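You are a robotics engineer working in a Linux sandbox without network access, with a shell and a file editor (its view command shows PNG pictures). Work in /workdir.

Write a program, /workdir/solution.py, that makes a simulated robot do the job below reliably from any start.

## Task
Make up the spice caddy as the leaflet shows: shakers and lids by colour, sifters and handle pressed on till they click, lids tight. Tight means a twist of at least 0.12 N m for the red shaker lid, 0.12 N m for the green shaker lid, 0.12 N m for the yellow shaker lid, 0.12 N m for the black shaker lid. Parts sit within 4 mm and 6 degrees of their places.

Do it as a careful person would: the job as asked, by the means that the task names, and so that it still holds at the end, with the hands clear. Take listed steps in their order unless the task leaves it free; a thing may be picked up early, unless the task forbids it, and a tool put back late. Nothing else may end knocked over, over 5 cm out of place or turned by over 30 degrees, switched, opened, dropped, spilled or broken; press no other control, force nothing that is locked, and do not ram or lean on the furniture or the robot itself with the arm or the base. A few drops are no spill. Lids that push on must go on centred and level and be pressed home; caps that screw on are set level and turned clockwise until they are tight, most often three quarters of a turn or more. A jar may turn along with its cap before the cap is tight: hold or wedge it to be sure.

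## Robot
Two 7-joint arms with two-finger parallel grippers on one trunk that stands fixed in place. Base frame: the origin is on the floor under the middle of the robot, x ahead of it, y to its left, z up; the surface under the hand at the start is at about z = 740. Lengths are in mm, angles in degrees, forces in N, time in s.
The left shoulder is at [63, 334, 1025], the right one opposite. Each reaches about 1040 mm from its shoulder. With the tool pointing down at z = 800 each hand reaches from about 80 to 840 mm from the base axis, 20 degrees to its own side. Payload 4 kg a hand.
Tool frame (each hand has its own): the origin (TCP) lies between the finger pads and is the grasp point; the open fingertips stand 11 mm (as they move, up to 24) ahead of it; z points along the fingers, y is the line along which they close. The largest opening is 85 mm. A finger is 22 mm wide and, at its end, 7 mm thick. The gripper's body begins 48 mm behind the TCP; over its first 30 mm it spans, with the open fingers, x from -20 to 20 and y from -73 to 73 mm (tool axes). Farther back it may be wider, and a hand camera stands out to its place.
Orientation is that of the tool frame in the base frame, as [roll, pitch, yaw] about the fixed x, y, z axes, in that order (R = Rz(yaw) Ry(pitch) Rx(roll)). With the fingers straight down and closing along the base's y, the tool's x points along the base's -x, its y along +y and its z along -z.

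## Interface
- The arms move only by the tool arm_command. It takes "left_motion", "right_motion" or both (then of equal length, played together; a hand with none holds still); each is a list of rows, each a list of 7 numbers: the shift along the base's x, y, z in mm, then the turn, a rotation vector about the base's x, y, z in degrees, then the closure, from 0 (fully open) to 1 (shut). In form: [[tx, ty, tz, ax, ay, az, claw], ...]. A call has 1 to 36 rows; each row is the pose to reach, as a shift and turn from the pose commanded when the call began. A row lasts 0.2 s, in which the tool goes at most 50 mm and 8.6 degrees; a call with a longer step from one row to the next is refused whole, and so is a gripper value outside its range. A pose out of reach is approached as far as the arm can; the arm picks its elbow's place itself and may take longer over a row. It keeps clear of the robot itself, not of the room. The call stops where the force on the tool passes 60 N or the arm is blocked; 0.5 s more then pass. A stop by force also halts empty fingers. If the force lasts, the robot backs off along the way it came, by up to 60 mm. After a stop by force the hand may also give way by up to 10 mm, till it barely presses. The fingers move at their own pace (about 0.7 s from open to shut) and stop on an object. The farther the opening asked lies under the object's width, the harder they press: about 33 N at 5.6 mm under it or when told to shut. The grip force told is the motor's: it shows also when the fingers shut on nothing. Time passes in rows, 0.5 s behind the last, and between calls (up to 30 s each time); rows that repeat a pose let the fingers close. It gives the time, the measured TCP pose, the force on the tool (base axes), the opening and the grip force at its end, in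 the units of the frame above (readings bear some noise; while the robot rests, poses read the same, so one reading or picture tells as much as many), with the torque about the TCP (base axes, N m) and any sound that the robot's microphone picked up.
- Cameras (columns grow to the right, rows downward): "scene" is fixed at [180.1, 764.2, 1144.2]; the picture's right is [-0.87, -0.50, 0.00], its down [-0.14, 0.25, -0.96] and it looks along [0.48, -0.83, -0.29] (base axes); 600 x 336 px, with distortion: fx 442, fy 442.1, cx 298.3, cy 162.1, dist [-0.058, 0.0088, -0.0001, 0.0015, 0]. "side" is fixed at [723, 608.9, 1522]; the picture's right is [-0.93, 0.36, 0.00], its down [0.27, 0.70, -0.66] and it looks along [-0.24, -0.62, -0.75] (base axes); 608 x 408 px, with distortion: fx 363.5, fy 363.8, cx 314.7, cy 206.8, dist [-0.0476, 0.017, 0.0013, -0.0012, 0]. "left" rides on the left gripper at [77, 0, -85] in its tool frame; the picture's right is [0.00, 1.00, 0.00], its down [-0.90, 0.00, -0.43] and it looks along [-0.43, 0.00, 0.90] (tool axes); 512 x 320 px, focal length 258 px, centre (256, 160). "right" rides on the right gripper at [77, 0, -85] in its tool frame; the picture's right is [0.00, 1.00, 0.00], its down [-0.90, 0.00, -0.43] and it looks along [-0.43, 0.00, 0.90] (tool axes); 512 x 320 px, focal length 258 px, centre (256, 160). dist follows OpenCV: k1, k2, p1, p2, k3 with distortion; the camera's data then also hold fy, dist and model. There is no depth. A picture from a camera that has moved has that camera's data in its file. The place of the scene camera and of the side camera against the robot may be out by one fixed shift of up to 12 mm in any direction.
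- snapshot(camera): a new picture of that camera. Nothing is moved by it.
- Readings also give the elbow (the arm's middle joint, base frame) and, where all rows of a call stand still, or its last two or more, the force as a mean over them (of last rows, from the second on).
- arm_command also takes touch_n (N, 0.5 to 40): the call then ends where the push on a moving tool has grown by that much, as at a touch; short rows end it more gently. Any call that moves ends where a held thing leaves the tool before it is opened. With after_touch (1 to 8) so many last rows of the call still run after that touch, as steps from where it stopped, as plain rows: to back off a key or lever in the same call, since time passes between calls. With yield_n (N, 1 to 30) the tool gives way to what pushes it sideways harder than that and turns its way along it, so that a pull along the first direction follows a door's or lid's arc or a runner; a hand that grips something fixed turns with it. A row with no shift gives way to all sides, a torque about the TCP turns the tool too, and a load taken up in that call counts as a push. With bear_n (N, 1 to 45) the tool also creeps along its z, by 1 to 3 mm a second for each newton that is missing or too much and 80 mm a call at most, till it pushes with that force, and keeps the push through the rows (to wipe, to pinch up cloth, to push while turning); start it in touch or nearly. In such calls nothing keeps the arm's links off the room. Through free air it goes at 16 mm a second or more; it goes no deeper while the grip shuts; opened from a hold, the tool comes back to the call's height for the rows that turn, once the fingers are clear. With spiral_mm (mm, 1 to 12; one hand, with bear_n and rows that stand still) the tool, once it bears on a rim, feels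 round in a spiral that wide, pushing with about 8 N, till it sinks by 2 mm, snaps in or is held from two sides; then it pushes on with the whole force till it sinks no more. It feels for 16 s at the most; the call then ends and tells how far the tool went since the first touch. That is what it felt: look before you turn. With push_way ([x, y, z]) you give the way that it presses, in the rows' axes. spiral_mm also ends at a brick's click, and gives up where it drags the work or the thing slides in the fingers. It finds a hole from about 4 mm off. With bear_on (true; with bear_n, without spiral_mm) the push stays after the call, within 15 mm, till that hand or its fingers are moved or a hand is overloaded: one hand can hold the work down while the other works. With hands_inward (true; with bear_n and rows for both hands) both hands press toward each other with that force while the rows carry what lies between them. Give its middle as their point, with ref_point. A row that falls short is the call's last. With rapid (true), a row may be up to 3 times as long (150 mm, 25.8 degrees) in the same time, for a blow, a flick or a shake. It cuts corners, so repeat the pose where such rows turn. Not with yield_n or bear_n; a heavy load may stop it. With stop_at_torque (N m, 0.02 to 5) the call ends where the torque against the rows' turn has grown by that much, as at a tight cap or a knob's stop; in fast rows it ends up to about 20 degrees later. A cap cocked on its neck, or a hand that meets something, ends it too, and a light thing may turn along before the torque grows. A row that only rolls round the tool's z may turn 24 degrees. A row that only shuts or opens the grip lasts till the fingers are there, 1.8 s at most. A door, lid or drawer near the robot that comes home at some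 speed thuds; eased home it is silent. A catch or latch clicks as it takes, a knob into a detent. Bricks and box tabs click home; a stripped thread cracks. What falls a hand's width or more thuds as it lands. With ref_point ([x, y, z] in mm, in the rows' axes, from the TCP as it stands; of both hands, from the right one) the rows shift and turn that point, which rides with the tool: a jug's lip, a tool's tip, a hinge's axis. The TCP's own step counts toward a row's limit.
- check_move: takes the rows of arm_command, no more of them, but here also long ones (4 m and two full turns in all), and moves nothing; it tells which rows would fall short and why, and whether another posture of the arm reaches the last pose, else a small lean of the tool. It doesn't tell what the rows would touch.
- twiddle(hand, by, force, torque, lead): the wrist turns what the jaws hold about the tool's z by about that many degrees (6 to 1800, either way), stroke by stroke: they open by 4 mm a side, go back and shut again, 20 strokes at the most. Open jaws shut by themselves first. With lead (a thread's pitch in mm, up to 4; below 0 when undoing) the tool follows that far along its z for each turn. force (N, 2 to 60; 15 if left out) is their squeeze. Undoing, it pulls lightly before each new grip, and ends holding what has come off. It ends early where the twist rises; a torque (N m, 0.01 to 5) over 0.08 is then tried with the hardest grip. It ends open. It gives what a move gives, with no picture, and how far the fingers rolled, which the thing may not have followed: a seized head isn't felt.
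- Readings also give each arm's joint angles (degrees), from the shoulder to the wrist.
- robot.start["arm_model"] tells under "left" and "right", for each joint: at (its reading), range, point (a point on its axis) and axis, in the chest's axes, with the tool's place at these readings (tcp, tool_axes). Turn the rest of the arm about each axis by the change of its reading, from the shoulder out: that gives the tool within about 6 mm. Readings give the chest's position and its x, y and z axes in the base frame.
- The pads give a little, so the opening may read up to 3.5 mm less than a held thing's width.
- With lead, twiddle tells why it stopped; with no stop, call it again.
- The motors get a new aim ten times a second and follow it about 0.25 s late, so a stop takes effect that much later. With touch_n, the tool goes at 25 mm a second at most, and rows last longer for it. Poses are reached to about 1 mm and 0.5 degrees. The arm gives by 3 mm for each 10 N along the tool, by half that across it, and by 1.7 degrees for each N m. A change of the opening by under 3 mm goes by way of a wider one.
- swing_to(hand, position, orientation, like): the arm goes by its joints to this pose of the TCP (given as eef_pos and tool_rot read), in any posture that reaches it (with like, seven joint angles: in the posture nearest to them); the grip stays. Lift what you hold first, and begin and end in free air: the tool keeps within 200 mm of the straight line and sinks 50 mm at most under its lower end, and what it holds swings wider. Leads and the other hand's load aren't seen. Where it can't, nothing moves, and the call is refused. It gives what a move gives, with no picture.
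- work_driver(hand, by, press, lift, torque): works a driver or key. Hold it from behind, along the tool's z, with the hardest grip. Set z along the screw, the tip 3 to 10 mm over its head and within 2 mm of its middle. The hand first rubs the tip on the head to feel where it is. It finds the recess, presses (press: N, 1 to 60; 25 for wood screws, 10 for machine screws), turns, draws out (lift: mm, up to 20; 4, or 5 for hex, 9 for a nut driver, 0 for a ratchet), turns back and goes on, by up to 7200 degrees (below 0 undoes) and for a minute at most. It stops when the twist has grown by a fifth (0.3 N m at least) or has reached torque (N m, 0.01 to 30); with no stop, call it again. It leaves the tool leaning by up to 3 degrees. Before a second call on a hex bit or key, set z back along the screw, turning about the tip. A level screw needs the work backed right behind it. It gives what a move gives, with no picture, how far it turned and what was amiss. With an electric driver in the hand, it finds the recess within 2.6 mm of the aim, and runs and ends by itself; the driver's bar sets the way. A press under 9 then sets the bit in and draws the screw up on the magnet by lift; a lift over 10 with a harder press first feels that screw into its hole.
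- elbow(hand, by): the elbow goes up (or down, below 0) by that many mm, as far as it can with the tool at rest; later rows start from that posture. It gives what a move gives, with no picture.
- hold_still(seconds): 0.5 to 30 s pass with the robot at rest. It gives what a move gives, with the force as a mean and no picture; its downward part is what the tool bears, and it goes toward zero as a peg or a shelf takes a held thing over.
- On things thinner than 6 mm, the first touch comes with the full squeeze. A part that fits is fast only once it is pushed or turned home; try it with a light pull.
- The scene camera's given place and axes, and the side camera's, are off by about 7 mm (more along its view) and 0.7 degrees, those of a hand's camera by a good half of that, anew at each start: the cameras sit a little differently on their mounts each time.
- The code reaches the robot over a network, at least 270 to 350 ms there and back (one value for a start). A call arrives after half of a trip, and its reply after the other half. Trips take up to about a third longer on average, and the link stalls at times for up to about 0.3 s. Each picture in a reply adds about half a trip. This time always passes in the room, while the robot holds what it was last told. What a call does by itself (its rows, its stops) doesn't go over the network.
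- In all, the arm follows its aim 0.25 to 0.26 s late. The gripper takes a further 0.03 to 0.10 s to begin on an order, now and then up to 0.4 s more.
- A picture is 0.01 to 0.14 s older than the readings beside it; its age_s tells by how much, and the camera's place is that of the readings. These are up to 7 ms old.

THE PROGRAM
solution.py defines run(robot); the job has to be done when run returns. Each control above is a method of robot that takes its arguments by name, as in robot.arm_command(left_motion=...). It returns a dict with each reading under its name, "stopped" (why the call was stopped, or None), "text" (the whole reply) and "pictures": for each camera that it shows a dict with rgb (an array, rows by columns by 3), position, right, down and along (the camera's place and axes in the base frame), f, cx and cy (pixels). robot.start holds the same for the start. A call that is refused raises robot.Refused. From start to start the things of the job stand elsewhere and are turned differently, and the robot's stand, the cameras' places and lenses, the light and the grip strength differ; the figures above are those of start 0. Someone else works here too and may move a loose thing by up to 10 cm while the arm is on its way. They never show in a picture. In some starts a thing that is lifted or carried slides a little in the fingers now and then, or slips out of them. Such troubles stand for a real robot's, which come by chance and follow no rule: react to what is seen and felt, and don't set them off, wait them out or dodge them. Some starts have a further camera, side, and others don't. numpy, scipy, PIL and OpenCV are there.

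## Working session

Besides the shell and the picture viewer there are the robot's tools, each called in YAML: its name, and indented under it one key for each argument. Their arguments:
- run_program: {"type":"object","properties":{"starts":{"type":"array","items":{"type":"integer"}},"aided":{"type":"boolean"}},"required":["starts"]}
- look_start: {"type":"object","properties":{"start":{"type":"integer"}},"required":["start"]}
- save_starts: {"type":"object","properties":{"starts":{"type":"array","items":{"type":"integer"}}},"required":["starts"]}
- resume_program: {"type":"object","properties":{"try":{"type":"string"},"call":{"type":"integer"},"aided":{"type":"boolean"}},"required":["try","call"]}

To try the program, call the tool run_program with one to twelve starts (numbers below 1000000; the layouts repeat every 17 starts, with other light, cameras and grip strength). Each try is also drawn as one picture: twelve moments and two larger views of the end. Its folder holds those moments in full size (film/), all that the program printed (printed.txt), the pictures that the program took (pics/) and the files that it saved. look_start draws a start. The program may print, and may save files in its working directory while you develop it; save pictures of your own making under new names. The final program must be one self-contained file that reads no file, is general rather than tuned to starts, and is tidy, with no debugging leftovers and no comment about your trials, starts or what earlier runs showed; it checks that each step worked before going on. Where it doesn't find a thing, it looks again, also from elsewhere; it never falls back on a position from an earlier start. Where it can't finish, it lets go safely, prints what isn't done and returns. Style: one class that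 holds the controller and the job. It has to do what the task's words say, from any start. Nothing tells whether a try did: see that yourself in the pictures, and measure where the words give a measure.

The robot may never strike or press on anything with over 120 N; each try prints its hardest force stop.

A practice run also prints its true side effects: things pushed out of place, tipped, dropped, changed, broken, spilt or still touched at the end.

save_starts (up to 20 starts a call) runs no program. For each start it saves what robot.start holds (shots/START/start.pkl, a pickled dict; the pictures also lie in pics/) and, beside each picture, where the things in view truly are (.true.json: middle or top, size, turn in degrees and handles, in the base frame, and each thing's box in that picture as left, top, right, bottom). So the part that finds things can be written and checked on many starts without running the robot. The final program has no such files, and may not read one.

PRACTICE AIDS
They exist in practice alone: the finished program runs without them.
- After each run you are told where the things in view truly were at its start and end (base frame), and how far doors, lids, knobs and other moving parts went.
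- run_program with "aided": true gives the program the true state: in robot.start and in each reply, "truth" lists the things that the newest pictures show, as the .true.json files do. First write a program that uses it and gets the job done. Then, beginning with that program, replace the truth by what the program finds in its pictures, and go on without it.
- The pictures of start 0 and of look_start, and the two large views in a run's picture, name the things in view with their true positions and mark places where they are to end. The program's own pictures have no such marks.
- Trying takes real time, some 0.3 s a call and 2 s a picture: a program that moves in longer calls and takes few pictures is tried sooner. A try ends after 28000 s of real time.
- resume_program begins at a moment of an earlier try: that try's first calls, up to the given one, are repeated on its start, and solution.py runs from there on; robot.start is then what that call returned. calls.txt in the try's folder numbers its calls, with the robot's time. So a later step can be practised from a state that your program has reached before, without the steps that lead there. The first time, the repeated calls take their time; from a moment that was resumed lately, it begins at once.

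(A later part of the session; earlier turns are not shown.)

run_program:
  starts: [36,37,38,47,50,34,39,42,44,49]
  aided: true

```text
start 36: the program ran to its end; ended at 1042 s after 397 calls; force stops 0; side effects: none; picture: runs/009_start36/film.png
truly, at the start (base frame, mm): spice caddy middle [654.0, 76.0, 757.0], turned -90.0 degrees; paprika shaker middle [691.0, 294.0, 788.0], turned -119.0 degrees; oregano shaker middle [607.0, 402.0, 788.0], turned -89.0 degrees; garlic shaker middle [482.0, 306.0, 784.0], turned 125.0 degrees; pepper shaker middle [672.0, 429.0, 788.0], turned 104.0 degrees; white sifter middle [502.0, -56.0, 745.0], turned -99.0 degrees; red shaker lid middle [688.0, -207.0, 756.0], turned 91.0 degrees; white sifter middle [522.0, -146.0, 745.0], turned -136.0 degrees; green shaker lid middle [710.0, -77.0, 756.0], turned 143.0 degrees; white sifter middle [533.0, -226.0, 745.0], turned 115.0 degrees; yellow shaker lid middle [710.0, -315.0, 756.0], turned -121.0 degrees; white sifter middle [604.0, -266.0, 749.0], turned 91.0 degrees; black shaker lid middle [688.0, -147.0, 756.0], turned 91.0 degrees; caddy handle middle [608.0, -393.0, 758.0], turned 69.0 degrees; lid tray middle [648.0, -206.0, 754.0], turned -89.0 degrees
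truly, at the end (base frame, mm): spice caddy middle [455.0, 106.0, 757.0], turned -93.0 degrees; paprika shaker middle [411.0, 154.0, 792.0], turned -94.0 degrees; oregano shaker middle [408.0, 61.0, 792.0], turned -94.0 degrees; garlic shaker middle [503.0, 149.0, 792.0], turned -5.0 degrees; pepper shaker middle [500.0, 58.0, 792.0], turned 177.0 degrees; white sifter middle [411.0, 154.0, 834.0], turned -103.0 degrees; red shaker lid middle [411.0, 154.0, 831.0], turned 10.0 degrees; white sifter middle [503.0, 149.0, 834.0], turned -6.0 degrees; green shaker lid middle [408.0, 61.0, 831.0], turned -176.0 degrees; white sifter middle [500.0, 58.0, 834.0], turned -129.0 degrees; yellow shaker lid middle [503.0, 149.0, 831.0], turned -7.0 degrees; white sifter middle [408.0, 61.0, 834.0], turned 131.0 degrees; black shaker lid middle [460.0, -80.0, 752.0], turned 16.0 degrees; caddy handle middle [608.0, -393.0, 758.0], turned 67.0 degrees; lid tray middle [648.0, -206.0, 754.0], turned -89.0 degrees; shaker tray middle [659.0, 358.0, 746.0], turned -85.0 degrees
fit_lid black: the lid does not go over the neck
fit_lid black: the lid does not go over the neck
fit_lid black: the lid does not go over the neck
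not done: fit_lid black
not done: fit_handle
not done: inspect
fitted 11 t 1041.9 calls 398 real 1306

start 37: the program ran to its end; ended at 1233 s after 458 calls; force stops 0; side effects: caddy handle is still touched; pressed on wallx- with the arm or base; picture: runs/009_start37/film.png
truly, at the start (base frame, mm): spice caddy middle [705.0, 5.0, 757.0], turned -74.0 degrees; paprika shaker middle [761.0, 204.0, 788.0], turned -84.0 degrees; oregano shaker middle [660.0, 294.0, 788.0], turned -91.0 degrees; garlic shaker middle [663.0, 215.0, 788.0], turned -105.0 degrees; pepper shaker middle [767.0, 277.0, 788.0], turned -145.0 degrees; white sifter middle [530.0, -165.0, 745.0], turned -108.0 degrees; red shaker lid middle [735.0, -302.0, 756.0], turned 90.0 degrees; white sifter middle [672.0, -209.0, 749.0], turned -91.0 degrees; green shaker lid middle [735.0, -182.0, 756.0], turned 90.0 degrees; white sifter middle [650.0, -300.0, 749.0], turned 90.0 degrees; yellow shaker lid middle [735.0, -362.0, 756.0], turned 90.0 degrees; white sifter middle [569.0, -354.0, 745.0], turned -5.0 degrees; black shaker lid middle [735.0, -242.0, 756.0], turned 90.0 degrees; caddy handle middle [708.0, -443.0, 757.0], turned 93.0 degrees; shaker tray middle [711.0, 249.0, 746.0], turned -87.0 degrees
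truly, at the end (base frame, mm): spice caddy middle [525.0, -5.0, 757.0], turned -84.0 degrees; paprika shaker middle [474.0, 36.0, 792.0], turned -84.0 degrees; oregano shaker middle [484.0, -56.0, 792.0], turned 5.0 degrees; garlic shaker middle [566.0, 46.0, 792.0], turned -176.0 degrees; pepper shaker middle [576.0, -46.0, 792.0], turned 5.0 degrees; white sifter middle [576.0, -46.0, 834.0], turned -13.0 degrees; red shaker lid middle [474.0, 36.0, 831.0], turned 21.0 degrees; white sifter middle [566.0, 46.0, 834.0], turned -177.0 degrees; green shaker lid middle [484.0, -56.0, 831.0], turned 80.0 degrees; white sifter middle [484.0, -56.0, 834.0], turned 139.0 degrees; yellow shaker lid middle [566.0, 46.0, 831.0], turned 4.0 degrees; white sifter middle [474.0, 36.0, 834.0], turned -29.0 degrees; black shaker lid middle [576.0, -46.0, 831.0], turned -11.0 degrees; caddy handle middle [459.0, -325.0, 829.0], turned 170.0 degrees; lid tray middle [695.0, -300.0, 754.0], turned -90.0 degrees
fit_lid black: the lid does not go over the neck
fit_lid black: the lid does not go over the neck
fit_handle : the caddy does not keep still
fit_handle : the right hand stopped in row 5 (right hand): the arm was blocked; the commanded pose is now the measured one
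fit_handle : the right hand stopped in row 5 (right hand): the arm was blocked (forearm on something outside); the commanded pose is now the measured one
park : the right hand stopped in row 3 (right hand): the arm was blocked (forearm on something outside); the commanded pose is now the measured one
park : the right hand stopped in row 5 (right hand): the arm was blocked (forearm on something outside); the commanded pose is now the measured one
park : the right hand stopped in row 2 (right hand): the arm was blocked (forearm on something outside); the commanded pose is now the measured one
not done: fit_handle
not done: inspect
fitted 12 t 1233.3 calls 459 real 1524

start 38: the program ran to its end; ended at 998 s after 354 calls; force stops 0; side effects: none; picture: runs/009_start38/film.png
truly, at the start (base frame, mm): spice caddy middle [699.0, 66.0, 757.0], turned -90.0 degrees; paprika shaker middle [734.0, 328.0, 788.0], turned -51.0 degrees; oregano shaker middle [533.0, 410.0, 784.0], turned -129.0 degrees; garlic shaker middle [658.0, 293.0, 788.0], turned -84.0 degrees; pepper shaker middle [758.0, 417.0, 788.0], turned 94.0 degrees; white sifter middle [650.0, -80.0, 749.0], turned 90.0 degrees; red shaker lid middle [735.0, -202.0, 756.0], turned 90.0 degrees; white sifter middle [574.0, -108.0, 745.0], turned -74.0 degrees; green shaker lid middle [735.0, -82.0, 756.0], turned 90.0 degrees; white sifter middle [650.0, -200.0, 749.0], turned 90.0 degrees; yellow shaker lid middle [735.0, -262.0, 756.0], turned 90.0 degrees; white sifter middle [555.0, -203.0, 745.0], turned 107.0 degrees; black shaker lid middle [735.0, -142.0, 756.0], turned 90.0 degrees; caddy handle middle [779.0, -326.0, 764.0], turned -86.0 degrees; lid tray middle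 [695.0, -200.0, 754.0], turned -90.0 degrees
truly, at the end (base frame, mm): spice caddy middle [474.0, 66.0, 757.0], turned -91.0 degrees; paprika shaker middle [430.0, 112.0, 792.0], turned -90.0 degrees; oregano shaker middle [428.0, 20.0, 792.0], turned 179.0 degrees; garlic shaker middle [522.0, 111.0, 792.0], turned 179.0 degrees; pepper shaker middle [521.0, 18.0, 792.0], turned 179.0 degrees; white sifter middle [521.0, 18.0, 834.0], turned -106.0 degrees; red shaker lid middle [430.0, 112.0, 831.0], turned 30.0 degrees; white sifter middle [522.0, 111.0, 834.0], turned -135.0 degrees; green shaker lid middle [428.0, 20.0, 831.0], turned 103.0 degrees; white sifter middle [428.0, 20.0, 834.0], turned 119.0 degrees; yellow shaker lid middle [522.0, 111.0, 831.0], turned 0.0 degrees; white sifter middle [430.0, 112.0, 834.0], turned 78.0 degrees; black shaker lid middle [521.0, 18.0, 831.0], turned 179.0 degrees; caddy handle middle [460.0, -158.0, 753.0], turned -152.0 degrees; lid tray middle [694.0, -200.0, 754.0], turned -90.0 degrees; shaker tray middle [702.0, 345.0, 746.0], turned -86.0 degrees
fit_handle : the right hand stopped in row 25 (right hand): the arm was blocked (upper arm on something outside); the commanded pose is now the measured one
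fit_handle : the right hand stopped in row 4 (right hand): the arm was blocked (upper arm on something outside); the commanded pose is now the measured one
fit_handle : the right hand stopped in row 4 (right hand): the arm was blocked (upper arm on something outside); the commanded pose is now the measured one
not done: fit_handle
not done: inspect
fitted 12 t 997.8 calls 355 real 1226

start 47: the program ran to its end; ended at 1267 s after 478 calls; force stops 0; side effects: none; picture: runs/009_start47/film.png
truly, at the start (base frame, mm): spice caddy middle [643.0, -16.0, 757.0], turned -7.0 degrees; paprika shaker middle [688.0, 172.0, 788.0], turned -93.0 degrees; oregano shaker middle [558.0, 403.0, 784.0], turned -28.0 degrees; garlic shaker middle [570.0, 180.0, 788.0], turned 165.0 degrees; pepper shaker middle [698.0, 267.0, 788.0], turned -98.0 degrees; white sifter middle [503.0, -166.0, 745.0], turned 107.0 degrees; red shaker lid middle [697.0, -315.0, 756.0], turned 86.0 degrees; white sifter middle [506.0, -248.0, 745.0], turned -91.0 degrees; green shaker lid middle [724.0, -191.0, 756.0], turned 8.0 degrees; white sifter middle [496.0, -358.0, 745.0], turned 55.0 degrees; yellow shaker lid middle [713.0, -413.0, 756.0], turned 171.0 degrees; white sifter middle [598.0, -391.0, 749.0], turned 174.0 degrees; black shaker lid middle [701.0, -255.0, 756.0], turned 86.0 degrees; caddy handle middle [606.0, -520.0, 756.0], turned -18.0 degrees; lid tray middle [657.0, -310.0, 754.0], turned -94.0 degrees; shaker tray middle [645.0, 224.0, 746.0], turned -96.0 degrees
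truly, at the end (base frame, mm): spice caddy middle [493.0, 7.0, 757.0], turned -15.0 degrees; paprika shaker middle [437.0, -27.0, 792.0], turned -15.0 degrees; oregano shaker middle [527.0, -50.0, 792.0], turned 75.0 degrees; garlic shaker middle [459.0, 63.0, 792.0], turned 165.0 degrees; pepper shaker middle [549.0, 39.0, 792.0], turned 162.0 degrees; white sifter middle [527.0, -50.0, 834.0], turned -178.0 degrees; red shaker lid middle [437.0, -27.0, 831.0], turned 72.0 degrees; white sifter middle [459.0, 63.0, 834.0], turned -135.0 degrees; green shaker lid middle [527.0, -50.0, 831.0], turned 84.0 degrees; white sifter middle [549.0, 39.0, 834.0], turned -22.0 degrees; yellow shaker lid middle [459.0, 63.0, 831.0], turned 171.0 degrees; white sifter middle [437.0, -27.0, 834.0], turned -156.0 degrees; black shaker lid middle [549.0, 39.0, 831.0], turned -142.0 degrees; caddy handle middle [526.0, 68.0, 783.0], turned -21.0 degrees; lid tray middle [657.0, -310.0, 754.0], turned -94.0 degrees; shaker tray middle [645.0, 224.0, 746.0], turned -96.0 degrees
fit_handle : the fingers do not get round the handle
fit_handle : the loose handle is not to be seen
fit_handle : the loose handle is not to be seen
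not done: fit_handle
not done: inspect
fitted 12 t 1267.3 calls 479 real 1508

start 50: the program ran to its end; ended at 1324 s after 479 calls; force stops 0; side effects: none; picture: runs/009_start50/film.png
truly, at the start (base frame, mm): spice caddy middle [571.0, 108.0, 757.0], turned 140.0 degrees; paprika shaker middle [660.0, 283.0, 788.0], turned 2.0 degrees; oregano shaker middle [548.0, 371.0, 788.0], turned -92.0 degrees; garlic shaker middle [547.0, 302.0, 788.0], turned -88.0 degrees; pepper shaker middle [629.0, 367.0, 788.0], turned -64.0 degrees; white sifter middle [550.0, -80.0, 749.0], turned 90.0 degrees; red shaker lid middle [635.0, -202.0, 756.0], turned 90.0 degrees; white sifter middle [550.0, -140.0, 749.0], turned 90.0 degrees; green shaker lid middle [623.0, -75.0, 756.0], turned 27.0 degrees; white sifter middle [550.0, -200.0, 749.0], turned 90.0 degrees; yellow shaker lid middle [635.0, -262.0, 756.0], turned 90.0 degrees; white sifter middle [550.0, -260.0, 749.0], turned 90.0 degrees; black shaker lid middle [739.0, -161.0, 752.0], turned 75.0 degrees; caddy handle middle [567.0, -344.0, 762.0], turned 25.0 degrees; lid tray middle [595.0, -200.0, 754.0], turned -90.0 degrees; shaker tray middle [595.0, 350.0, 746.0], turned -90.0 degrees
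truly, at the end (base frame, mm): spice caddy middle [451.0, 107.0, 757.0], turned 135.0 degrees; paprika shaker middle [515.0, 106.0, 792.0], turned -45.0 degrees; oregano shaker middle [452.0, 172.0, 792.0], turned -136.0 degrees; garlic shaker middle [452.0, 41.0, 792.0], turned -46.0 degrees; pepper shaker middle [386.0, 107.0, 792.0], turned -136.0 degrees; white sifter middle [452.0, 41.0, 834.0], turned 117.0 degrees; red shaker lid middle [515.0, 106.0, 831.0], turned 179.0 degrees; white sifter middle [515.0, 106.0, 834.0], turned 179.0 degrees; green shaker lid middle [452.0, 172.0, 831.0], turned -95.0 degrees; white sifter middle [452.0, 172.0, 834.0], turned 4.0 degrees; yellow shaker lid middle [452.0, 41.0, 831.0], turned 178.0 degrees; white sifter middle [386.0, 107.0, 834.0], turned -1.0 degrees; black shaker lid middle [386.0, 107.0, 831.0], turned 78.0 degrees; caddy handle middle [350.0, -174.0, 753.0], turned -29.0 degrees; lid tray middle [595.0, -200.0, 754.0], turned -90.0 degrees; shaker tray middle [595.0, 350.0, 746.0], turned -90.0 degrees
fit_shaker yellow: the left hand stopped in row 7 (left hand): the held thing left the tool; the commanded pose is now the measured one
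fit_handle : the right hand stopped in row 10 (right hand): the held thing left the tool; the commanded pose is now the measured one
fit_handle : the caddy does not keep still
fit_handle : the caddy does not keep still
not done: fit_handle
not done: inspect
fitted 12 t 1323.8 calls 480 real 1604

start 34: the program ran to its end; ended at 1044 s after 356 calls; force stops 0; side effects: none; picture: runs/009_start34/film.png
truly, at the start (base frame, mm): spice caddy middle [655.0, -46.0, 757.0], turned -85.0 degrees; paprika shaker middle [687.0, 126.0, 788.0], turned -116.0 degrees; oregano shaker middle [604.0, 231.0, 788.0], turned -91.0 degrees; garlic shaker middle [507.0, 224.0, 784.0], turned 86.0 degrees; pepper shaker middle [713.0, 365.0, 784.0], turned -168.0 degrees; white sifter middle [467.0, -159.0, 745.0], turned 53.0 degrees; red shaker lid middle [685.0, -352.0, 756.0], turned 90.0 degrees; white sifter middle [504.0, -276.0, 745.0], turned 70.0 degrees; green shaker lid middle [685.0, -232.0, 756.0], turned 90.0 degrees; white sifter middle [600.0, -350.0, 749.0], turned 90.0 degrees; yellow shaker lid middle [685.0, -412.0, 756.0], turned 90.0 degrees; white sifter middle [600.0, -410.0, 749.0], turned 90.0 degrees; black shaker lid middle [685.0, -292.0, 756.0], turned 90.0 degrees; caddy handle middle [645.0, -465.0, 819.0], turned 90.0 degrees; shaker tray middle [654.0, 186.0, 746.0], turned -87.0 degrees; lid tray middle [645.0, -350.0, 754.0], turned -90.0 degrees
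truly, at the end (base frame, mm): spice caddy middle [381.0, -237.0, 757.0], turned -61.0 degrees; paprika shaker middle [318.0, -220.0, 792.0], turned -151.0 degrees; oregano shaker middle [364.0, -300.0, 792.0], turned -61.0 degrees; garlic shaker middle [398.0, -174.0, 792.0], turned 28.0 degrees; pepper shaker middle [444.0, -254.0, 792.0], turned 28.0 degrees; white sifter middle [398.0, -174.0, 834.0], turned -39.0 degrees; red shaker lid middle [318.0, -220.0, 831.0], turned 134.0 degrees; white sifter middle [364.0, -300.0, 834.0], turned 144.0 degrees; green shaker lid middle [364.0, -300.0, 831.0], turned 103.0 degrees; white sifter middle [318.0, -220.0, 834.0], turned 134.0 degrees; yellow shaker lid middle [398.0, -174.0, 831.0], turned 133.0 degrees; white sifter middle [444.0, -254.0, 834.0], turned 148.0 degrees; black shaker lid middle [444.0, -254.0, 831.0], turned -137.0 degrees; caddy handle middle [381.0, -237.0, 826.0], turned 179.0 degrees; lid tray middle [645.0, -350.0, 754.0], turned -90.0 degrees
fit_handle : the right hand fell short of its aim
fit_handle : the right hand fell short of its aim
fit_handle : the caddy is not to be seen
not done: fit_handle
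not done: inspect
fitted 12 t 1043.9 calls 357 real 1285

start 39: the program ran to its end; ended at 1065 s after 378 calls; force stops 0; side effects: none; picture: runs/009_start39/film.png
truly, at the start (base frame, mm): spice caddy middle [690.0, 122.0, 757.0], turned 72.0 degrees; paprika shaker middle [770.0, 346.0, 788.0], turned -76.0 degrees; oregano shaker middle [532.0, 429.0, 784.0], turned 26.0 degrees; garlic shaker middle [553.0, 334.0, 784.0], turned -49.0 degrees; pepper shaker middle [750.0, 438.0, 788.0], turned -132.0 degrees; white sifter middle [573.0, -34.0, 745.0], turned -23.0 degrees; red shaker lid middle [732.0, -194.0, 756.0], turned 90.0 degrees; white sifter middle [671.0, -114.0, 749.0], turned -159.0 degrees; green shaker lid middle [732.0, -74.0, 756.0], turned 90.0 degrees; white sifter middle [546.0, -163.0, 745.0], turned 98.0 degrees; yellow shaker lid middle [732.0, -254.0, 756.0], turned 90.0 degrees; white sifter middle [571.0, -262.0, 745.0], turned -150.0 degrees; black shaker lid middle [732.0, -134.0, 756.0], turned 90.0 degrees; caddy handle middle [692.0, -307.0, 819.0], turned 90.0 degrees; lid tray middle [692.0, -192.0, 754.0], turned -90.0 degrees
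truly, at the end (base frame, mm): spice caddy middle [381.0, -76.0, 757.0], turned 105.0 degrees; paprika shaker middle [437.0, -108.0, 792.0], turned 105.0 degrees; oregano shaker middle [412.0, -19.0, 792.0], turned 14.0 degrees; garlic shaker middle [348.0, -134.0, 792.0], turned -75.0 degrees; pepper shaker middle [325.0, -45.0, 792.0], turned -165.0 degrees; white sifter middle [437.0, -108.0, 834.0], turned 97.0 degrees; red shaker lid middle [437.0, -108.0, 831.0], turned -179.0 degrees; white sifter middle [348.0, -134.0, 834.0], turned -114.0 degrees; green shaker lid middle [412.0, -19.0, 831.0], turned -121.0 degrees; white sifter middle [412.0, -19.0, 834.0], turned -97.0 degrees; yellow shaker lid middle [348.0, -134.0, 831.0], turned -135.0 degrees; white sifter middle [325.0, -45.0, 834.0], turned -165.0 degrees; black shaker lid middle [325.0, -45.0, 831.0], turned 75.0 degrees; caddy handle middle [381.0, -76.0, 826.0], turned -179.0 degrees; lid tray middle [692.0, -192.0, 754.0], turned -90.0 degrees; shaker tray middle [722.0, 374.0, 746.0], turned -96.0 degrees
fit_handle : the right hand fell short of its aim
fit_handle : the right hand fell short of its aim
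fit_handle : the caddy is not to be seen
not done: fit_handle
not done: inspect
fitted 12 t 1064.7 calls 379 real 1326

start 42: the program ran to its end; ended at 1131 s after 419 calls; force stops 0; side effects: none; picture: runs/009_start42/film.png
truly, at the start (base frame, mm): spice caddy middle [596.0, 157.0, 757.0], turned -90.0 degrees; paprika shaker middle [619.0, 432.0, 788.0], turned -136.0 degrees; oregano shaker middle [532.0, 529.0, 784.0], turned 81.0 degrees; garlic shaker middle [572.0, 347.0, 788.0], turned 138.0 degrees; pepper shaker middle [742.0, 497.0, 784.0], turned 140.0 degrees; white sifter middle [550.0, -30.0, 749.0], turned 90.0 degrees; red shaker lid middle [635.0, -152.0, 756.0], turned 90.0 degrees; white sifter middle [550.0, -90.0, 749.0], turned 90.0 degrees; green shaker lid middle [635.0, -32.0, 756.0], turned 90.0 degrees; white sifter middle [550.0, -150.0, 749.0], turned 90.0 degrees; yellow shaker lid middle [635.0, -212.0, 756.0], turned 90.0 degrees; white sifter middle [463.0, -227.0, 745.0], turned -95.0 degrees; black shaker lid middle [721.0, -110.0, 752.0], turned 138.0 degrees; caddy handle middle [595.0, -265.0, 819.0], turned 90.0 degrees; shaker tray middle [595.0, 400.0, 746.0], turned -90.0 degrees; lid tray middle [595.0, -150.0, 754.0], turned -90.0 degrees
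truly, at the end (base frame, mm): spice caddy middle [387.0, -157.0, 762.0], turned -59.0 degrees; paprika shaker middle [323.0, -140.0, 794.0], turned -148.0 degrees; oregano shaker middle [371.0, -220.0, 796.0], turned 120.0 degrees; garlic shaker middle [400.0, -93.0, 798.0], turned 119.0 degrees; pepper shaker middle [447.0, -172.0, 800.0], turned -149.0 degrees; white sifter middle [321.0, -140.0, 836.0], turned 147.0 degrees; red shaker lid middle [321.0, -140.0, 833.0], turned 61.0 degrees; white sifter middle [369.0, -220.0, 838.0], turned 120.0 degrees; green shaker lid middle [369.0, -220.0, 835.0], turned 102.0 degrees; white sifter middle [399.0, -93.0, 839.0], turned 3.0 degrees; yellow shaker lid middle [399.0, -93.0, 837.0], turned -17.0 degrees; white sifter middle [445.0, -172.0, 841.0], turned 41.0 degrees; black shaker lid middle [446.0, -172.0, 839.0], turned -86.0 degrees; caddy handle middle [384.0, -157.0, 830.0], turned -179.0 degrees; shaker tray middle [595.0, 400.0, 746.0], turned -90.0 degrees; lid tray middle [596.0, -150.0, 754.0], turned -90.0 degrees
fit_sifter red: the sifter does not click
fit_sifter yellow: the right hand fell short of its aim
fit_handle : the right hand fell short of its aim
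fit_handle : the right hand fell short of its aim
fit_handle : the caddy is not to be seen
not done: fit_handle
not done: inspect
fitted 12 t 1130.4 calls 420 real 1474

start 44: the program ran to its end; ended at 1174 s after 431 calls; force stops 0; side effects: none; picture: runs/009_start44/film.png
truly, at the start (base frame, mm): spice caddy middle [615.0, 51.0, 757.0], turned 165.0 degrees; paprika shaker middle [654.0, 245.0, 788.0], turned -83.0 degrees; oregano shaker middle [461.0, 359.0, 784.0], turned 41.0 degrees; garlic shaker middle [578.0, 237.0, 788.0], turned 170.0 degrees; pepper shaker middle [632.0, 329.0, 788.0], turned -38.0 degrees; white sifter middle [555.0, -112.0, 749.0], turned 0.0 degrees; red shaker lid middle [719.0, -280.0, 752.0], turned -82.0 degrees; white sifter middle [550.0, -190.0, 749.0], turned 90.0 degrees; green shaker lid middle [635.0, -132.0, 756.0], turned 90.0 degrees; white sifter middle [550.0, -250.0, 749.0], turned 90.0 degrees; yellow shaker lid middle [635.0, -312.0, 756.0], turned 90.0 degrees; white sifter middle [570.0, -304.0, 749.0], turned 86.0 degrees; black shaker lid middle [635.0, -192.0, 756.0], turned 90.0 degrees; caddy handle middle [595.0, -365.0, 819.0], turned 90.0 degrees; lid tray middle [595.0, -250.0, 754.0], turned -90.0 degrees; shaker tray middle [604.0, 290.0, 746.0], turned -86.0 degrees
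truly, at the end (base frame, mm): spice caddy middle [381.0, -118.0, 757.0], turned -180.0 degrees; paprika shaker middle [427.0, -71.0, 792.0], turned -180.0 degrees; oregano shaker middle [334.0, -72.0, 792.0], turned 0.0 degrees; garlic shaker middle [428.0, -163.0, 792.0], turned -90.0 degrees; pepper shaker middle [335.0, -165.0, 792.0], turned 0.0 degrees; white sifter middle [428.0, -163.0, 834.0], turned 30.0 degrees; red shaker lid middle [427.0, -71.0, 831.0], turned 98.0 degrees; white sifter middle [335.0, -165.0, 834.0], turned 120.0 degrees; green shaker lid middle [334.0, -72.0, 831.0], turned 15.0 degrees; white sifter middle [427.0, -71.0, 834.0], turned -90.0 degrees; yellow shaker lid middle [428.0, -163.0, 831.0], turned -76.0 degrees; white sifter middle [334.0, -72.0, 834.0], turned 101.0 degrees; black shaker lid middle [335.0, -165.0, 831.0], turned 124.0 degrees; caddy handle middle [381.0, -118.0, 826.0], turned 150.0 degrees; lid tray middle [595.0, -250.0, 754.0], turned -90.0 degrees; shaker tray middle [604.0, 290.0, 746.0], turned -86.0 degrees
fit_lid black: the black lid is not to be seen
fit_handle : the right hand fell short of its aim
fit_handle : the right hand fell short of its aim
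fit_handle : the caddy is not to be seen
not done: fit_handle
not done: inspect
fitted 12 t 1174.1 calls 432 real 1408

start 49: the program ran to its end; ended at 364 s after 142 calls; force stops 0; side effects: shaker garlic is still touched; picture: runs/009_start49/film.png
truly, at the start (base frame, mm): spice caddy middle [604.0, 10.0, 757.0], turned -99.0 degrees; paprika shaker middle [640.0, 207.0, 788.0], turned 56.0 degrees; oregano shaker middle [473.0, 248.0, 784.0], turned -35.0 degrees; garlic shaker middle [555.0, 209.0, 788.0], turned -89.0 degrees; pepper shaker middle [655.0, 322.0, 788.0], turned -63.0 degrees; white sifter middle [550.0, -180.0, 749.0], turned 90.0 degrees; red shaker lid middle [635.0, -302.0, 756.0], turned 90.0 degrees; white sifter middle [550.0, -240.0, 749.0], turned 90.0 degrees; green shaker lid middle [663.0, -225.0, 756.0], turned -96.0 degrees; white sifter middle [550.0, -300.0, 749.0], turned 90.0 degrees; yellow shaker lid middle [658.0, -389.0, 756.0], turned -120.0 degrees; white sifter middle [561.0, -355.0, 749.0], turned -99.0 degrees; black shaker lid middle [756.0, -243.0, 752.0], turned -46.0 degrees; caddy handle middle [595.0, -415.0, 819.0], turned 90.0 degrees; shaker tray middle [604.0, 256.0, 746.0], turned -91.0 degrees; lid tray middle [595.0, -300.0, 754.0], turned -90.0 degrees
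truly, at the end (base frame, mm): spice caddy middle [533.0, 11.0, 757.0], turned -99.0 degrees; paprika shaker middle [495.0, 63.0, 792.0], turned 82.0 degrees; oregano shaker middle [481.0, -28.0, 792.0], turned -8.0 degrees; garlic shaker middle [619.0, 479.0, 808.0], turned -92.0 degrees; pepper shaker middle [689.0, 460.0, 788.0], turned -64.0 degrees; white sifter middle [550.0, -180.0, 749.0], turned 90.0 degrees; red shaker lid middle [635.0, -302.0, 756.0], turned 90.0 degrees; white sifter middle [550.0, -240.0, 749.0], turned 90.0 degrees; green shaker lid middle [663.0, -225.0, 756.0], turned -96.0 degrees; white sifter middle [550.0, -300.0, 749.0], turned 90.0 degrees; yellow shaker lid middle [658.0, -389.0, 756.0], turned -120.0 degrees; white sifter middle [561.0, -355.0, 749.0], turned -99.0 degrees; black shaker lid middle [756.0, -243.0, 752.0], turned -46.0 degrees; caddy handle middle [595.0, -415.0, 819.0], turned 90.0 degrees; shaker tray middle [640.0, 404.0, 746.0], turned -92.0 degrees; lid tray middle [595.0, -300.0, 754.0], turned -90.0 degrees
fit_shaker yellow: the left hand met something on its way down
fit_shaker yellow: the left hand met something on its way down
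fit_shaker yellow: the left hand met something on its way down
park : the left hand met something on its way down
park : the left hand met something on its way down
park : the left hand met something on its way down
not done: fit_shaker yellow
not done: fit_shaker black
not done: fit_sifter red
not done: fit_sifter green
not done: fit_sifter yellow
not done: fit_sifter black
not done: fit_lid red
not done: fit_lid green
not done: fit_lid yellow
not done: fit_lid black
not done: fit_handle
not done: inspect
fitted 2 t 363.3 calls 143 real 500
```

```bash
cd /workdir && cat > st.sh <<'EOF'
# st.sh run step [maxlines] [width]: log of one step
awk -v s=$2 '/-- step/{on=($5==s)} on' runs/$1/log.txt | sed -e 's/, /,/g' -e "s/{'touch_n': \([0-9.]*\)}/tn\1/" -e 's/stopped in row \([0-9]*\) ([a-z ]*): the force on the tool changed.*/TOUCH\1/' -e 's/stopped in row \([0-9]*\) ([a-z ]*): the held thing left.*/LEFT\1/' -e 's/arm_c //' -e 's/^ *[0-9]* //' -e 's/\.0\([],]\)/\1/g' -e 's/-0\([],]\)/0\1/g' | cut -c1-${4:-160} | head -${3:-60}
EOF
sh st.sh 009_start34 15 34 | tail -20; echo; sh st.sh 009_start36 14 42 | tail -34
```

```text
312 r [451.2,-25.7,951.8] [-180,0,43] F [-1,0,0] w 29.4 
313 r [450.3,-25.3,925.9] [-180,0,43] F [-1,0,0] w 29.4 tn6
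314 in_hand handle None [450.7,-25,788] z[-0.002,-0.002,1] y-137.4 s0.88 r0.36 ERR[0.6,-0.2,1.5] tilt 0/0 tool [0.3,0.3,137.9] d [0.2,0.1,-0.2] [0,0,0]
314 settle caddy None [451.8,-23.3,740] z[0,0,1] y-5.1 s0.86 r0.48 ERR[-0.2,-0.3,0] tilt 0/0 d [0.7,1.3,0] -2.5
315 r [451.5,-22.7,916.5] [-180,0,40] F [0,-1,0] w 29.4 tn6
316 r [451.8,-22.8,892.5] [-180,0,40] F [2,2,-1] w 29.4 tn4 heard: snap TOUCH27
316 push 2.6
317 r [451.9,-22.7,892.5] [-180,-1,40] F [-4,-3,23] w 29.4 tn25
317 !! the right hand fell short of its aim
317 == set_down
318 r [449.8,-22.5,976.6] [-180,0,40] F [0,0,-13] w 29.4 
318 !! the right hand fell short of its aim
318 == set_down
319 r [451.4,-24.6,992.4] [-180,0,40] F [0,0,-12] w 29.4 
320 r [379.2,-240.6,993.2] [-180,0,30] F [0,0,-11] w 29.4 
321 r [381,-240.8,918.5] [-180,0,30] F [0,0,-12] w 29.4 
322 r [381.6,-239.9,893.8] [-180,0,30] F [0,0,-13] w 29.4 tn6
323 in_hand handle None [381.6,-240,756.2] z[0.004,0.002,1] y-150.0 s0.87 r0.23 ERR[0.9,0.2,1.7] tilt 0/0 tool [0.2,0.3,137.6] d [-0.1,0,-0.4] [0,-0.2,0]
324 r [381.9,-240.1,892.7] [-180,0,30] F [-2,0,5] w 29.4 
325 r [381.6,-240.2,892.8] [-180,0,30] F [0,0,-11] w 29.4 tn3 TOUCH4

279 settle lid black [687.7,-147.4,744.2] z[0,0,1] y-0.0 s0.70 r0.29 ERR[-0.3,-0.4,0.7] tilt 0/0 d [-0.2,0.2,0.2] -0.0
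280 r [688.3,-147.6,772.5] [-180,0,15] F [0,-1,-1] w 46.3 
280 plan lid [687.8,-147.5,772.6] yaw -165 lean 0 open 65.0 room 9.2 worth 15.0 True
281 r [688.4,-147.8,800.5] [-180,0,15] F [0,1,1] w 46.3 
282 in_hand lid black [687.6,-148.2,771.9] z[-0.018,-0.007,1] y-164.9 s0.99 r0.45 ERR[-0.7,-0.2,0.4] tilt 1/0 tool [-0.9,0.2,28.6] d [-0.4,0.2,0.3] [0,1.1,0]
283 r [687.8,-147.6,881.6] [-180,0,15] F [0,1,0] w 46.3 
284 r [497.1,59.1,882.8] [-180,1,116] F [1,0,0] w 46.3 
285 in_hand lid black [497.7,58.1,854.4] z[-0.004,0.011,1] y-63.6 s0.96 r0.85 ERR[0.6,0.2,-0.1] tilt 1/1 tool [-0.7,0.1,28.4] d [0.2,-0.1,-0.2] [0,-0.8,0]
285 settle caddy None [455.6,106.1,740] z[0,0,1] y-3.4 s0.94 r0.47 ERR[0.6,0.1,0] tilt 0/0 d [0.8,0.1,0] -0.2
286 r [498.1,58.2,871.3] [-180,0,116] F [-1,0,0] w 46.3 tn6
287 r [498.9,58.1,855.9] [180,1,116] F [1,0,-1] w 46.3 tn5 TOUCH21
287 push 9.0
288 r [498.5,57.9,877.4] [180,1,116] F [-1,0,0] w 46.3 
289 r [498.3,57.7,882.3] [180,1,116] F [1,1,0] w 46.3 
290 r [497.9,58.8,882.1] [-180,0,116] F [0,0,0] w 46.3 
291 in_hand lid black [498.3,58.1,853.6] z[0.002,0.003,1] y-63.6 s0.91 r0.82 ERR[0.4,0.1,0.1] tilt 0/0 tool [-0.8,0.2,28.5] d [-0.1,0.1,0.1] [0,-0.3,0]
291 settle caddy None [455.5,106,740] z[0,0,1] y-3.4 s0.94 r0.44 ERR[0.5,0,0] tilt 0/0 d [-0.1,-0.1,0] 0.0
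292 r [498.3,57.9,872.2] [-180,0,116] F [-1,-1,-1] w 46.3 tn6
293 r [497.8,57.8,864.6] [-180,0,116] F [-1,0,0] w 46.3 tn5 TOUCH12
293 push 17.6
294 r [498.3,57.9,877.1] [-180,0,116] F [0,0,0] w 46.3 
295 r [498.3,57.8,880.9] [-180,0,116] F [0,1,0] w 46.3 
296 r [498.2,57.8,881.9] [-180,0,117] F [1,-1,0] w 46.3 
297 in_hand lid black [498.8,57.1,853.3] z[-0.002,0.004,1] y-63.1 s0.93 r0.85 ERR[0.8,-0.9,-0.2] tilt 0/0 tool [-0.9,0.2,28.6] d [-0.1,0,0.1] [0,-0.1,0]
297 settle caddy None [455.7,105.8,740] z[0,0,1] y-3.4 s0.97 r0.47 ERR[0.7,-0.2,0] tilt 0/0 d [0.2,-0.2,0] 0.0
298 r [498,58.5,871.8] [-180,0,117] F [-1,0,0] w 46.3 tn6
299 r [497.8,59.3,867.6] [-180,0,117] F [0,0,1] w 46.3 tn5 TOUCH9
299 push 20.5
300 r [497.9,59.2,877.1] [-180,0,117] F [1,0,1] w 46.3 
301 r [497.7,58.8,881.8] [-180,0,117] F [0,0,-2] w 46.3 
302 r [498.2,58.1,881.6] [-180,0,117] F [0,0,-1] w 46.3 
303 in_hand lid black [498.6,57.6,853] z[0.004,-0.003,1] y-63.1 s0.91 r0.83 ERR[0.7,-0.5,-0.5] tilt 0/0 tool [-0.9,0.2,28.6] d [0,0,0] [0,0,0]
303 settle caddy None [455.4,106.1,740] z[0,0,1] y-3.4 s0.95 r0.45 ERR[0.4,0.1,0] tilt 0/0 d [-0.3,0.3,0] -0.0
304 r [498.7,57.2,872.2] [-180,0,116] F [0,-1,1] w 46.3 tn6
```

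```bash
cd /workdir && grep -h " push " runs/009_*/log.txt | wc -l; for r in runs/009_*; do echo -n "$r: "; awk '/-- step/{printf " |"} / push /{printf " %s",$4}' $r/log.txt | sed 's/^ | | |//' ; echo; done; sh st.sh 009_start42 7 26 | tail -12; echo; sh st.sh 009_start42 9 30 | tail -14; echo; sh st.sh 009_start49 5 30 200
```

```text
152
runs/009_start34:  | 0.2 | 0.5 | 0.1 | 0.2 | -0.4 | 1.3 | -0.6 | -0.2 | 4.9 | 4.7 | 4.5 | 3.9 | 2.6 |
runs/009_start36:  | 0.3 | 0.2 | 0.8 | 0.1 | -0.1 | 1.6 | -0.2 | -0.3 | 4.4 | 4.5 | 4.2 | 9.0 17.6 20.5 19.7 19.9 19.9 20.2 9.5 17.8 17.7 19.7 20.5 |
runs/009_start37:  | 0.3 | 0.3 | 0.3 | -0.0 | 0.2 | 1.9 | -0.3 | 1.2 | 4.2 | 4.9 | 4.6 | 9.4 19.7 20.3 20.2 8.8 17.3 9.4 20.1 3.8 | |
runs/009_start38:  | 0.5 | 0.8 | 0.6 | -0.2 | -0.5 | -0.3 | 1.0 | -0.6 | 9.2 9.1 20.3 3.7 | 8.7 3.8 | 4.4 | 3.6 | |
runs/009_start39:  | 0.1 | 0.3 | 0.2 | -0.1 | -0.2 | 0.3 | 0.2 | -0.3 | 19.3 3.3 | 8.8 4.1 | 9.8 5.0 | 3.5 | 2.2 |
runs/009_start42:  | 0.4 | 4.8 0.5 | 0.9 | 0.6 | 1.5 1.6 1.5 1.8 0.2 | -0.3 | 2.2 2.2 -0.5 | -0.1 | 4.2 | 4.2 | 4.4 | 3.6 | 3.3 |
runs/009_start44:  | 1.0 | 0.3 | 0.5 | -0.0 | -0.3 | -0.7 | -0.5 | 0.4 | 4.6 | 3.9 | 9.1 4.1 | 4.1 | 3.3 |
runs/009_start47:  | 0.1 | 0.2 | -1.1 | 0.1 | 2.0 | -0.4 | 0.2 | 7.6 -0.5 | 9.5 4.8 | 9.2 4.0 | 4.8 | 4.5 | -4.2 |
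runs/009_start49:  | 0.6 | 0.3 | |
runs/009_start50:  | 0.4 | 0.1 | -0.4 | -0.3 | -0.3 | -0.8 | -0.5 | -0.2 | 3.9 | 3.9 | 4.7 | 3.9 | |
164 l [549,-30.5,875] [180,0,-90] F [0,0,0] w 37.6 
165 l [359.8,191.3,875] [-180,0,-45] F [0,-1,1] w 37.6 
166 in_hand sifter None [359.6,190.9,854.4] z[-0.001,-0.001,1] y135.3 s0.80 r0.71 ERR[-0.4,-1.1,0.9] tilt 0/0 tool [0.1,0.4,20.6] d [0.3,0.2,-4.5] [0,-0.2,0]
166 settle caddy None [406,146.9,740] z[0,0,1] y0.6 s0.82 r0.27 ERR[0,-0.1,0] tilt 0/0 d [-0.7,0.1,0] 0.1
167 l [359.6,192.8,859.8] [-180,0,-44] F [0,0,0] w 37.6 tn6
168 l [360.8,192.7,850.6] [-180,0,-44] F [0,-1,2] w 37.6 tn20 TOUCH19
168 push 1.5
169 l [359.9,193,868.2] [-180,0,-44] F [0,0,0] w 37.6 
170 l [359.8,193.1,870.1] [-180,0,-44] F [0,0,0] w 37.6 
171 in_hand sifter None [359.6,192.7,849.5] z[0.002,-0.004,1] y135.8 s0.85 r0.75 ERR[-0.4,-0.3,0] tilt 0/0 tool [0.1,0.4,20.6] d [0,0,0] [0,-0.1,0]
171 settle caddy None [406.1,147,740] z[0,0,1] y0.5 s0.85 r0.24 ERR[0.1,0,0] tilt 0/0 d [0.1,0.1,0] -0.1
172 l [360.3,193.2,859.4] [-180,-1,-45] F [0,0,1] w 37.6 tn6

240 settle caddy None [406.4,147.4,740] z[0,0,1] y0.2 s0.92 r0.35 ERR[0.4,0.4,0] tilt 0/0 d [0.3,0.8,0] 0.1
241 r [453,194.3,859.6] [180,0,150] F [0,1,0] w 37.3 tn6
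242 r [452.8,194.3,850.8] [180,0,150] F [0,0,2] w 37.3 tn20 TOUCH23
242 push 2.2
243 r [453.2,194.7,867.7] [180,0,150] F [0,1,-1] w 37.3 
244 r [453.7,193.8,868] [180,0,150] F [0,0,-2] w 37.3 
245 in_hand sifter None [454.5,193.2,848.2] z[-0.134,0.075,0.988] y-29.9 s1.00 r0.82 ERR[0.8,-0.4,-0.3] tilt 9/8 tool [-1,-0.2,19.8] d [-1.3,0,-0.4] [0,-8.8,0]
245 settle caddy None [406.4,147.5,740] z[0,0,1] y0.3 s0.95 r0.35 ERR[0.4,0.5,0] tilt 0/0 d [0,0.1,0] 0.1
246 r [454.1,193.4,858.2] [180,-8,150] F [0,0,-1] w 37.3 tn6
247 r [454.2,193.4,850.4] [180,-8,150] F [-4,-6,16] w 38.1 tn20
247 push 2.2
248 r [453.8,193.4,855.4] [180,-8,150] F [-1,0,-1] w 37.5 
248 !! the right hand fell short of its aim
248 == set_down

112 -- step 5 fit_shaker yellow after call 111
112 == fit_shaker yellow
113 l [553.7,209.1,868] [180,0,1] F [0,1,-1] w 64.1 
114 l [553.7,209.3,864.1] [180,0,1] F [1,0,0] w 64.1 tn6
115 settle shaker yellow [554.8,208.8,743.9] z[0,0,1] y0.9 s0.88 r0.40 ERR[-0.2,-0.2,-0.1] tilt 0/0 d [1.3,-0.1,-0.1] -0.3
116 l [554.4,208.8,854.9] [180,0,1] F [0,0,0] w 64.1 
117 l [554.3,209.2,805] [180,0,1] F [0,1,1] w 64.1 tn4
118 settle shaker yellow [554.6,208.6,743.8] z[0,0,1] y1.0 s0.68 r0.38 ERR[-0.4,-0.4,-0.2] tilt 0/0 d [-0.2,-0.2,-0.1] 0.1
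119 l [554.5,209.1,805.4] [180,0,1] F [0,0,-1] w 45.7 
119 plan shaker [554.8,208.8,804.7] yaw -179 lean 0 open 64.0 room 9.0 worth 15.0 True
120 l [554.3,209,832.8] [180,0,1] F [-1,0,-2] w 45.7 
121 in_hand shaker yellow [551.3,208.9,763.3] z[0.114,0.004,0.993] y-178.9 s0.63 r0.30 ERR[1.3,0.1,10] tilt 7/0 tool [-3,-0.1,69.5] d [-3.2,-0.1,8] [0,-6.6,0]
121 == set_down
122 l [616,478.9,836.5] [180,-6,0] F [-1,-3,7] w 39.3 
123 l [616,479,836.6] [180,-6,0] F [0,-1,1] w 39.3 tn6 TOUCH3
124 l [616.2,478.5,855.5] [180,-6,0] F [0,1,-1] w 33.6 
124 !! the left hand met something on its way down
124 == set_down
125 l [615.7,479.3,855.4] [180,-6,0] F [0,0,-2] w 33.6 
126 l [616.5,479.1,851] [180,-6,0] F [-2,0,0] w 33.6 tn6 TOUCH4
127 l [616.3,479.3,870.5] [180,-6,0] F [0,0,-1] w 33.6 
127 !! the left hand met something on its way down
127 == set_down
128 l [616.2,479.2,870.3] [180,-6,0] F [0,-1,-2] w 33.6 
129 l [615.7,479.8,850.9] [180,-6,0] F [-1,0,1] w 33.6 
130 l [616.2,479.6,850.8] [180,-7,0] F [0,0,0] w 33.6 tn6 TOUCH3
131 l [615.5,479.7,870.4] [180,-7,0] F [0,0,-2] w 33.6 
131 !! the left hand met something on its way down
```

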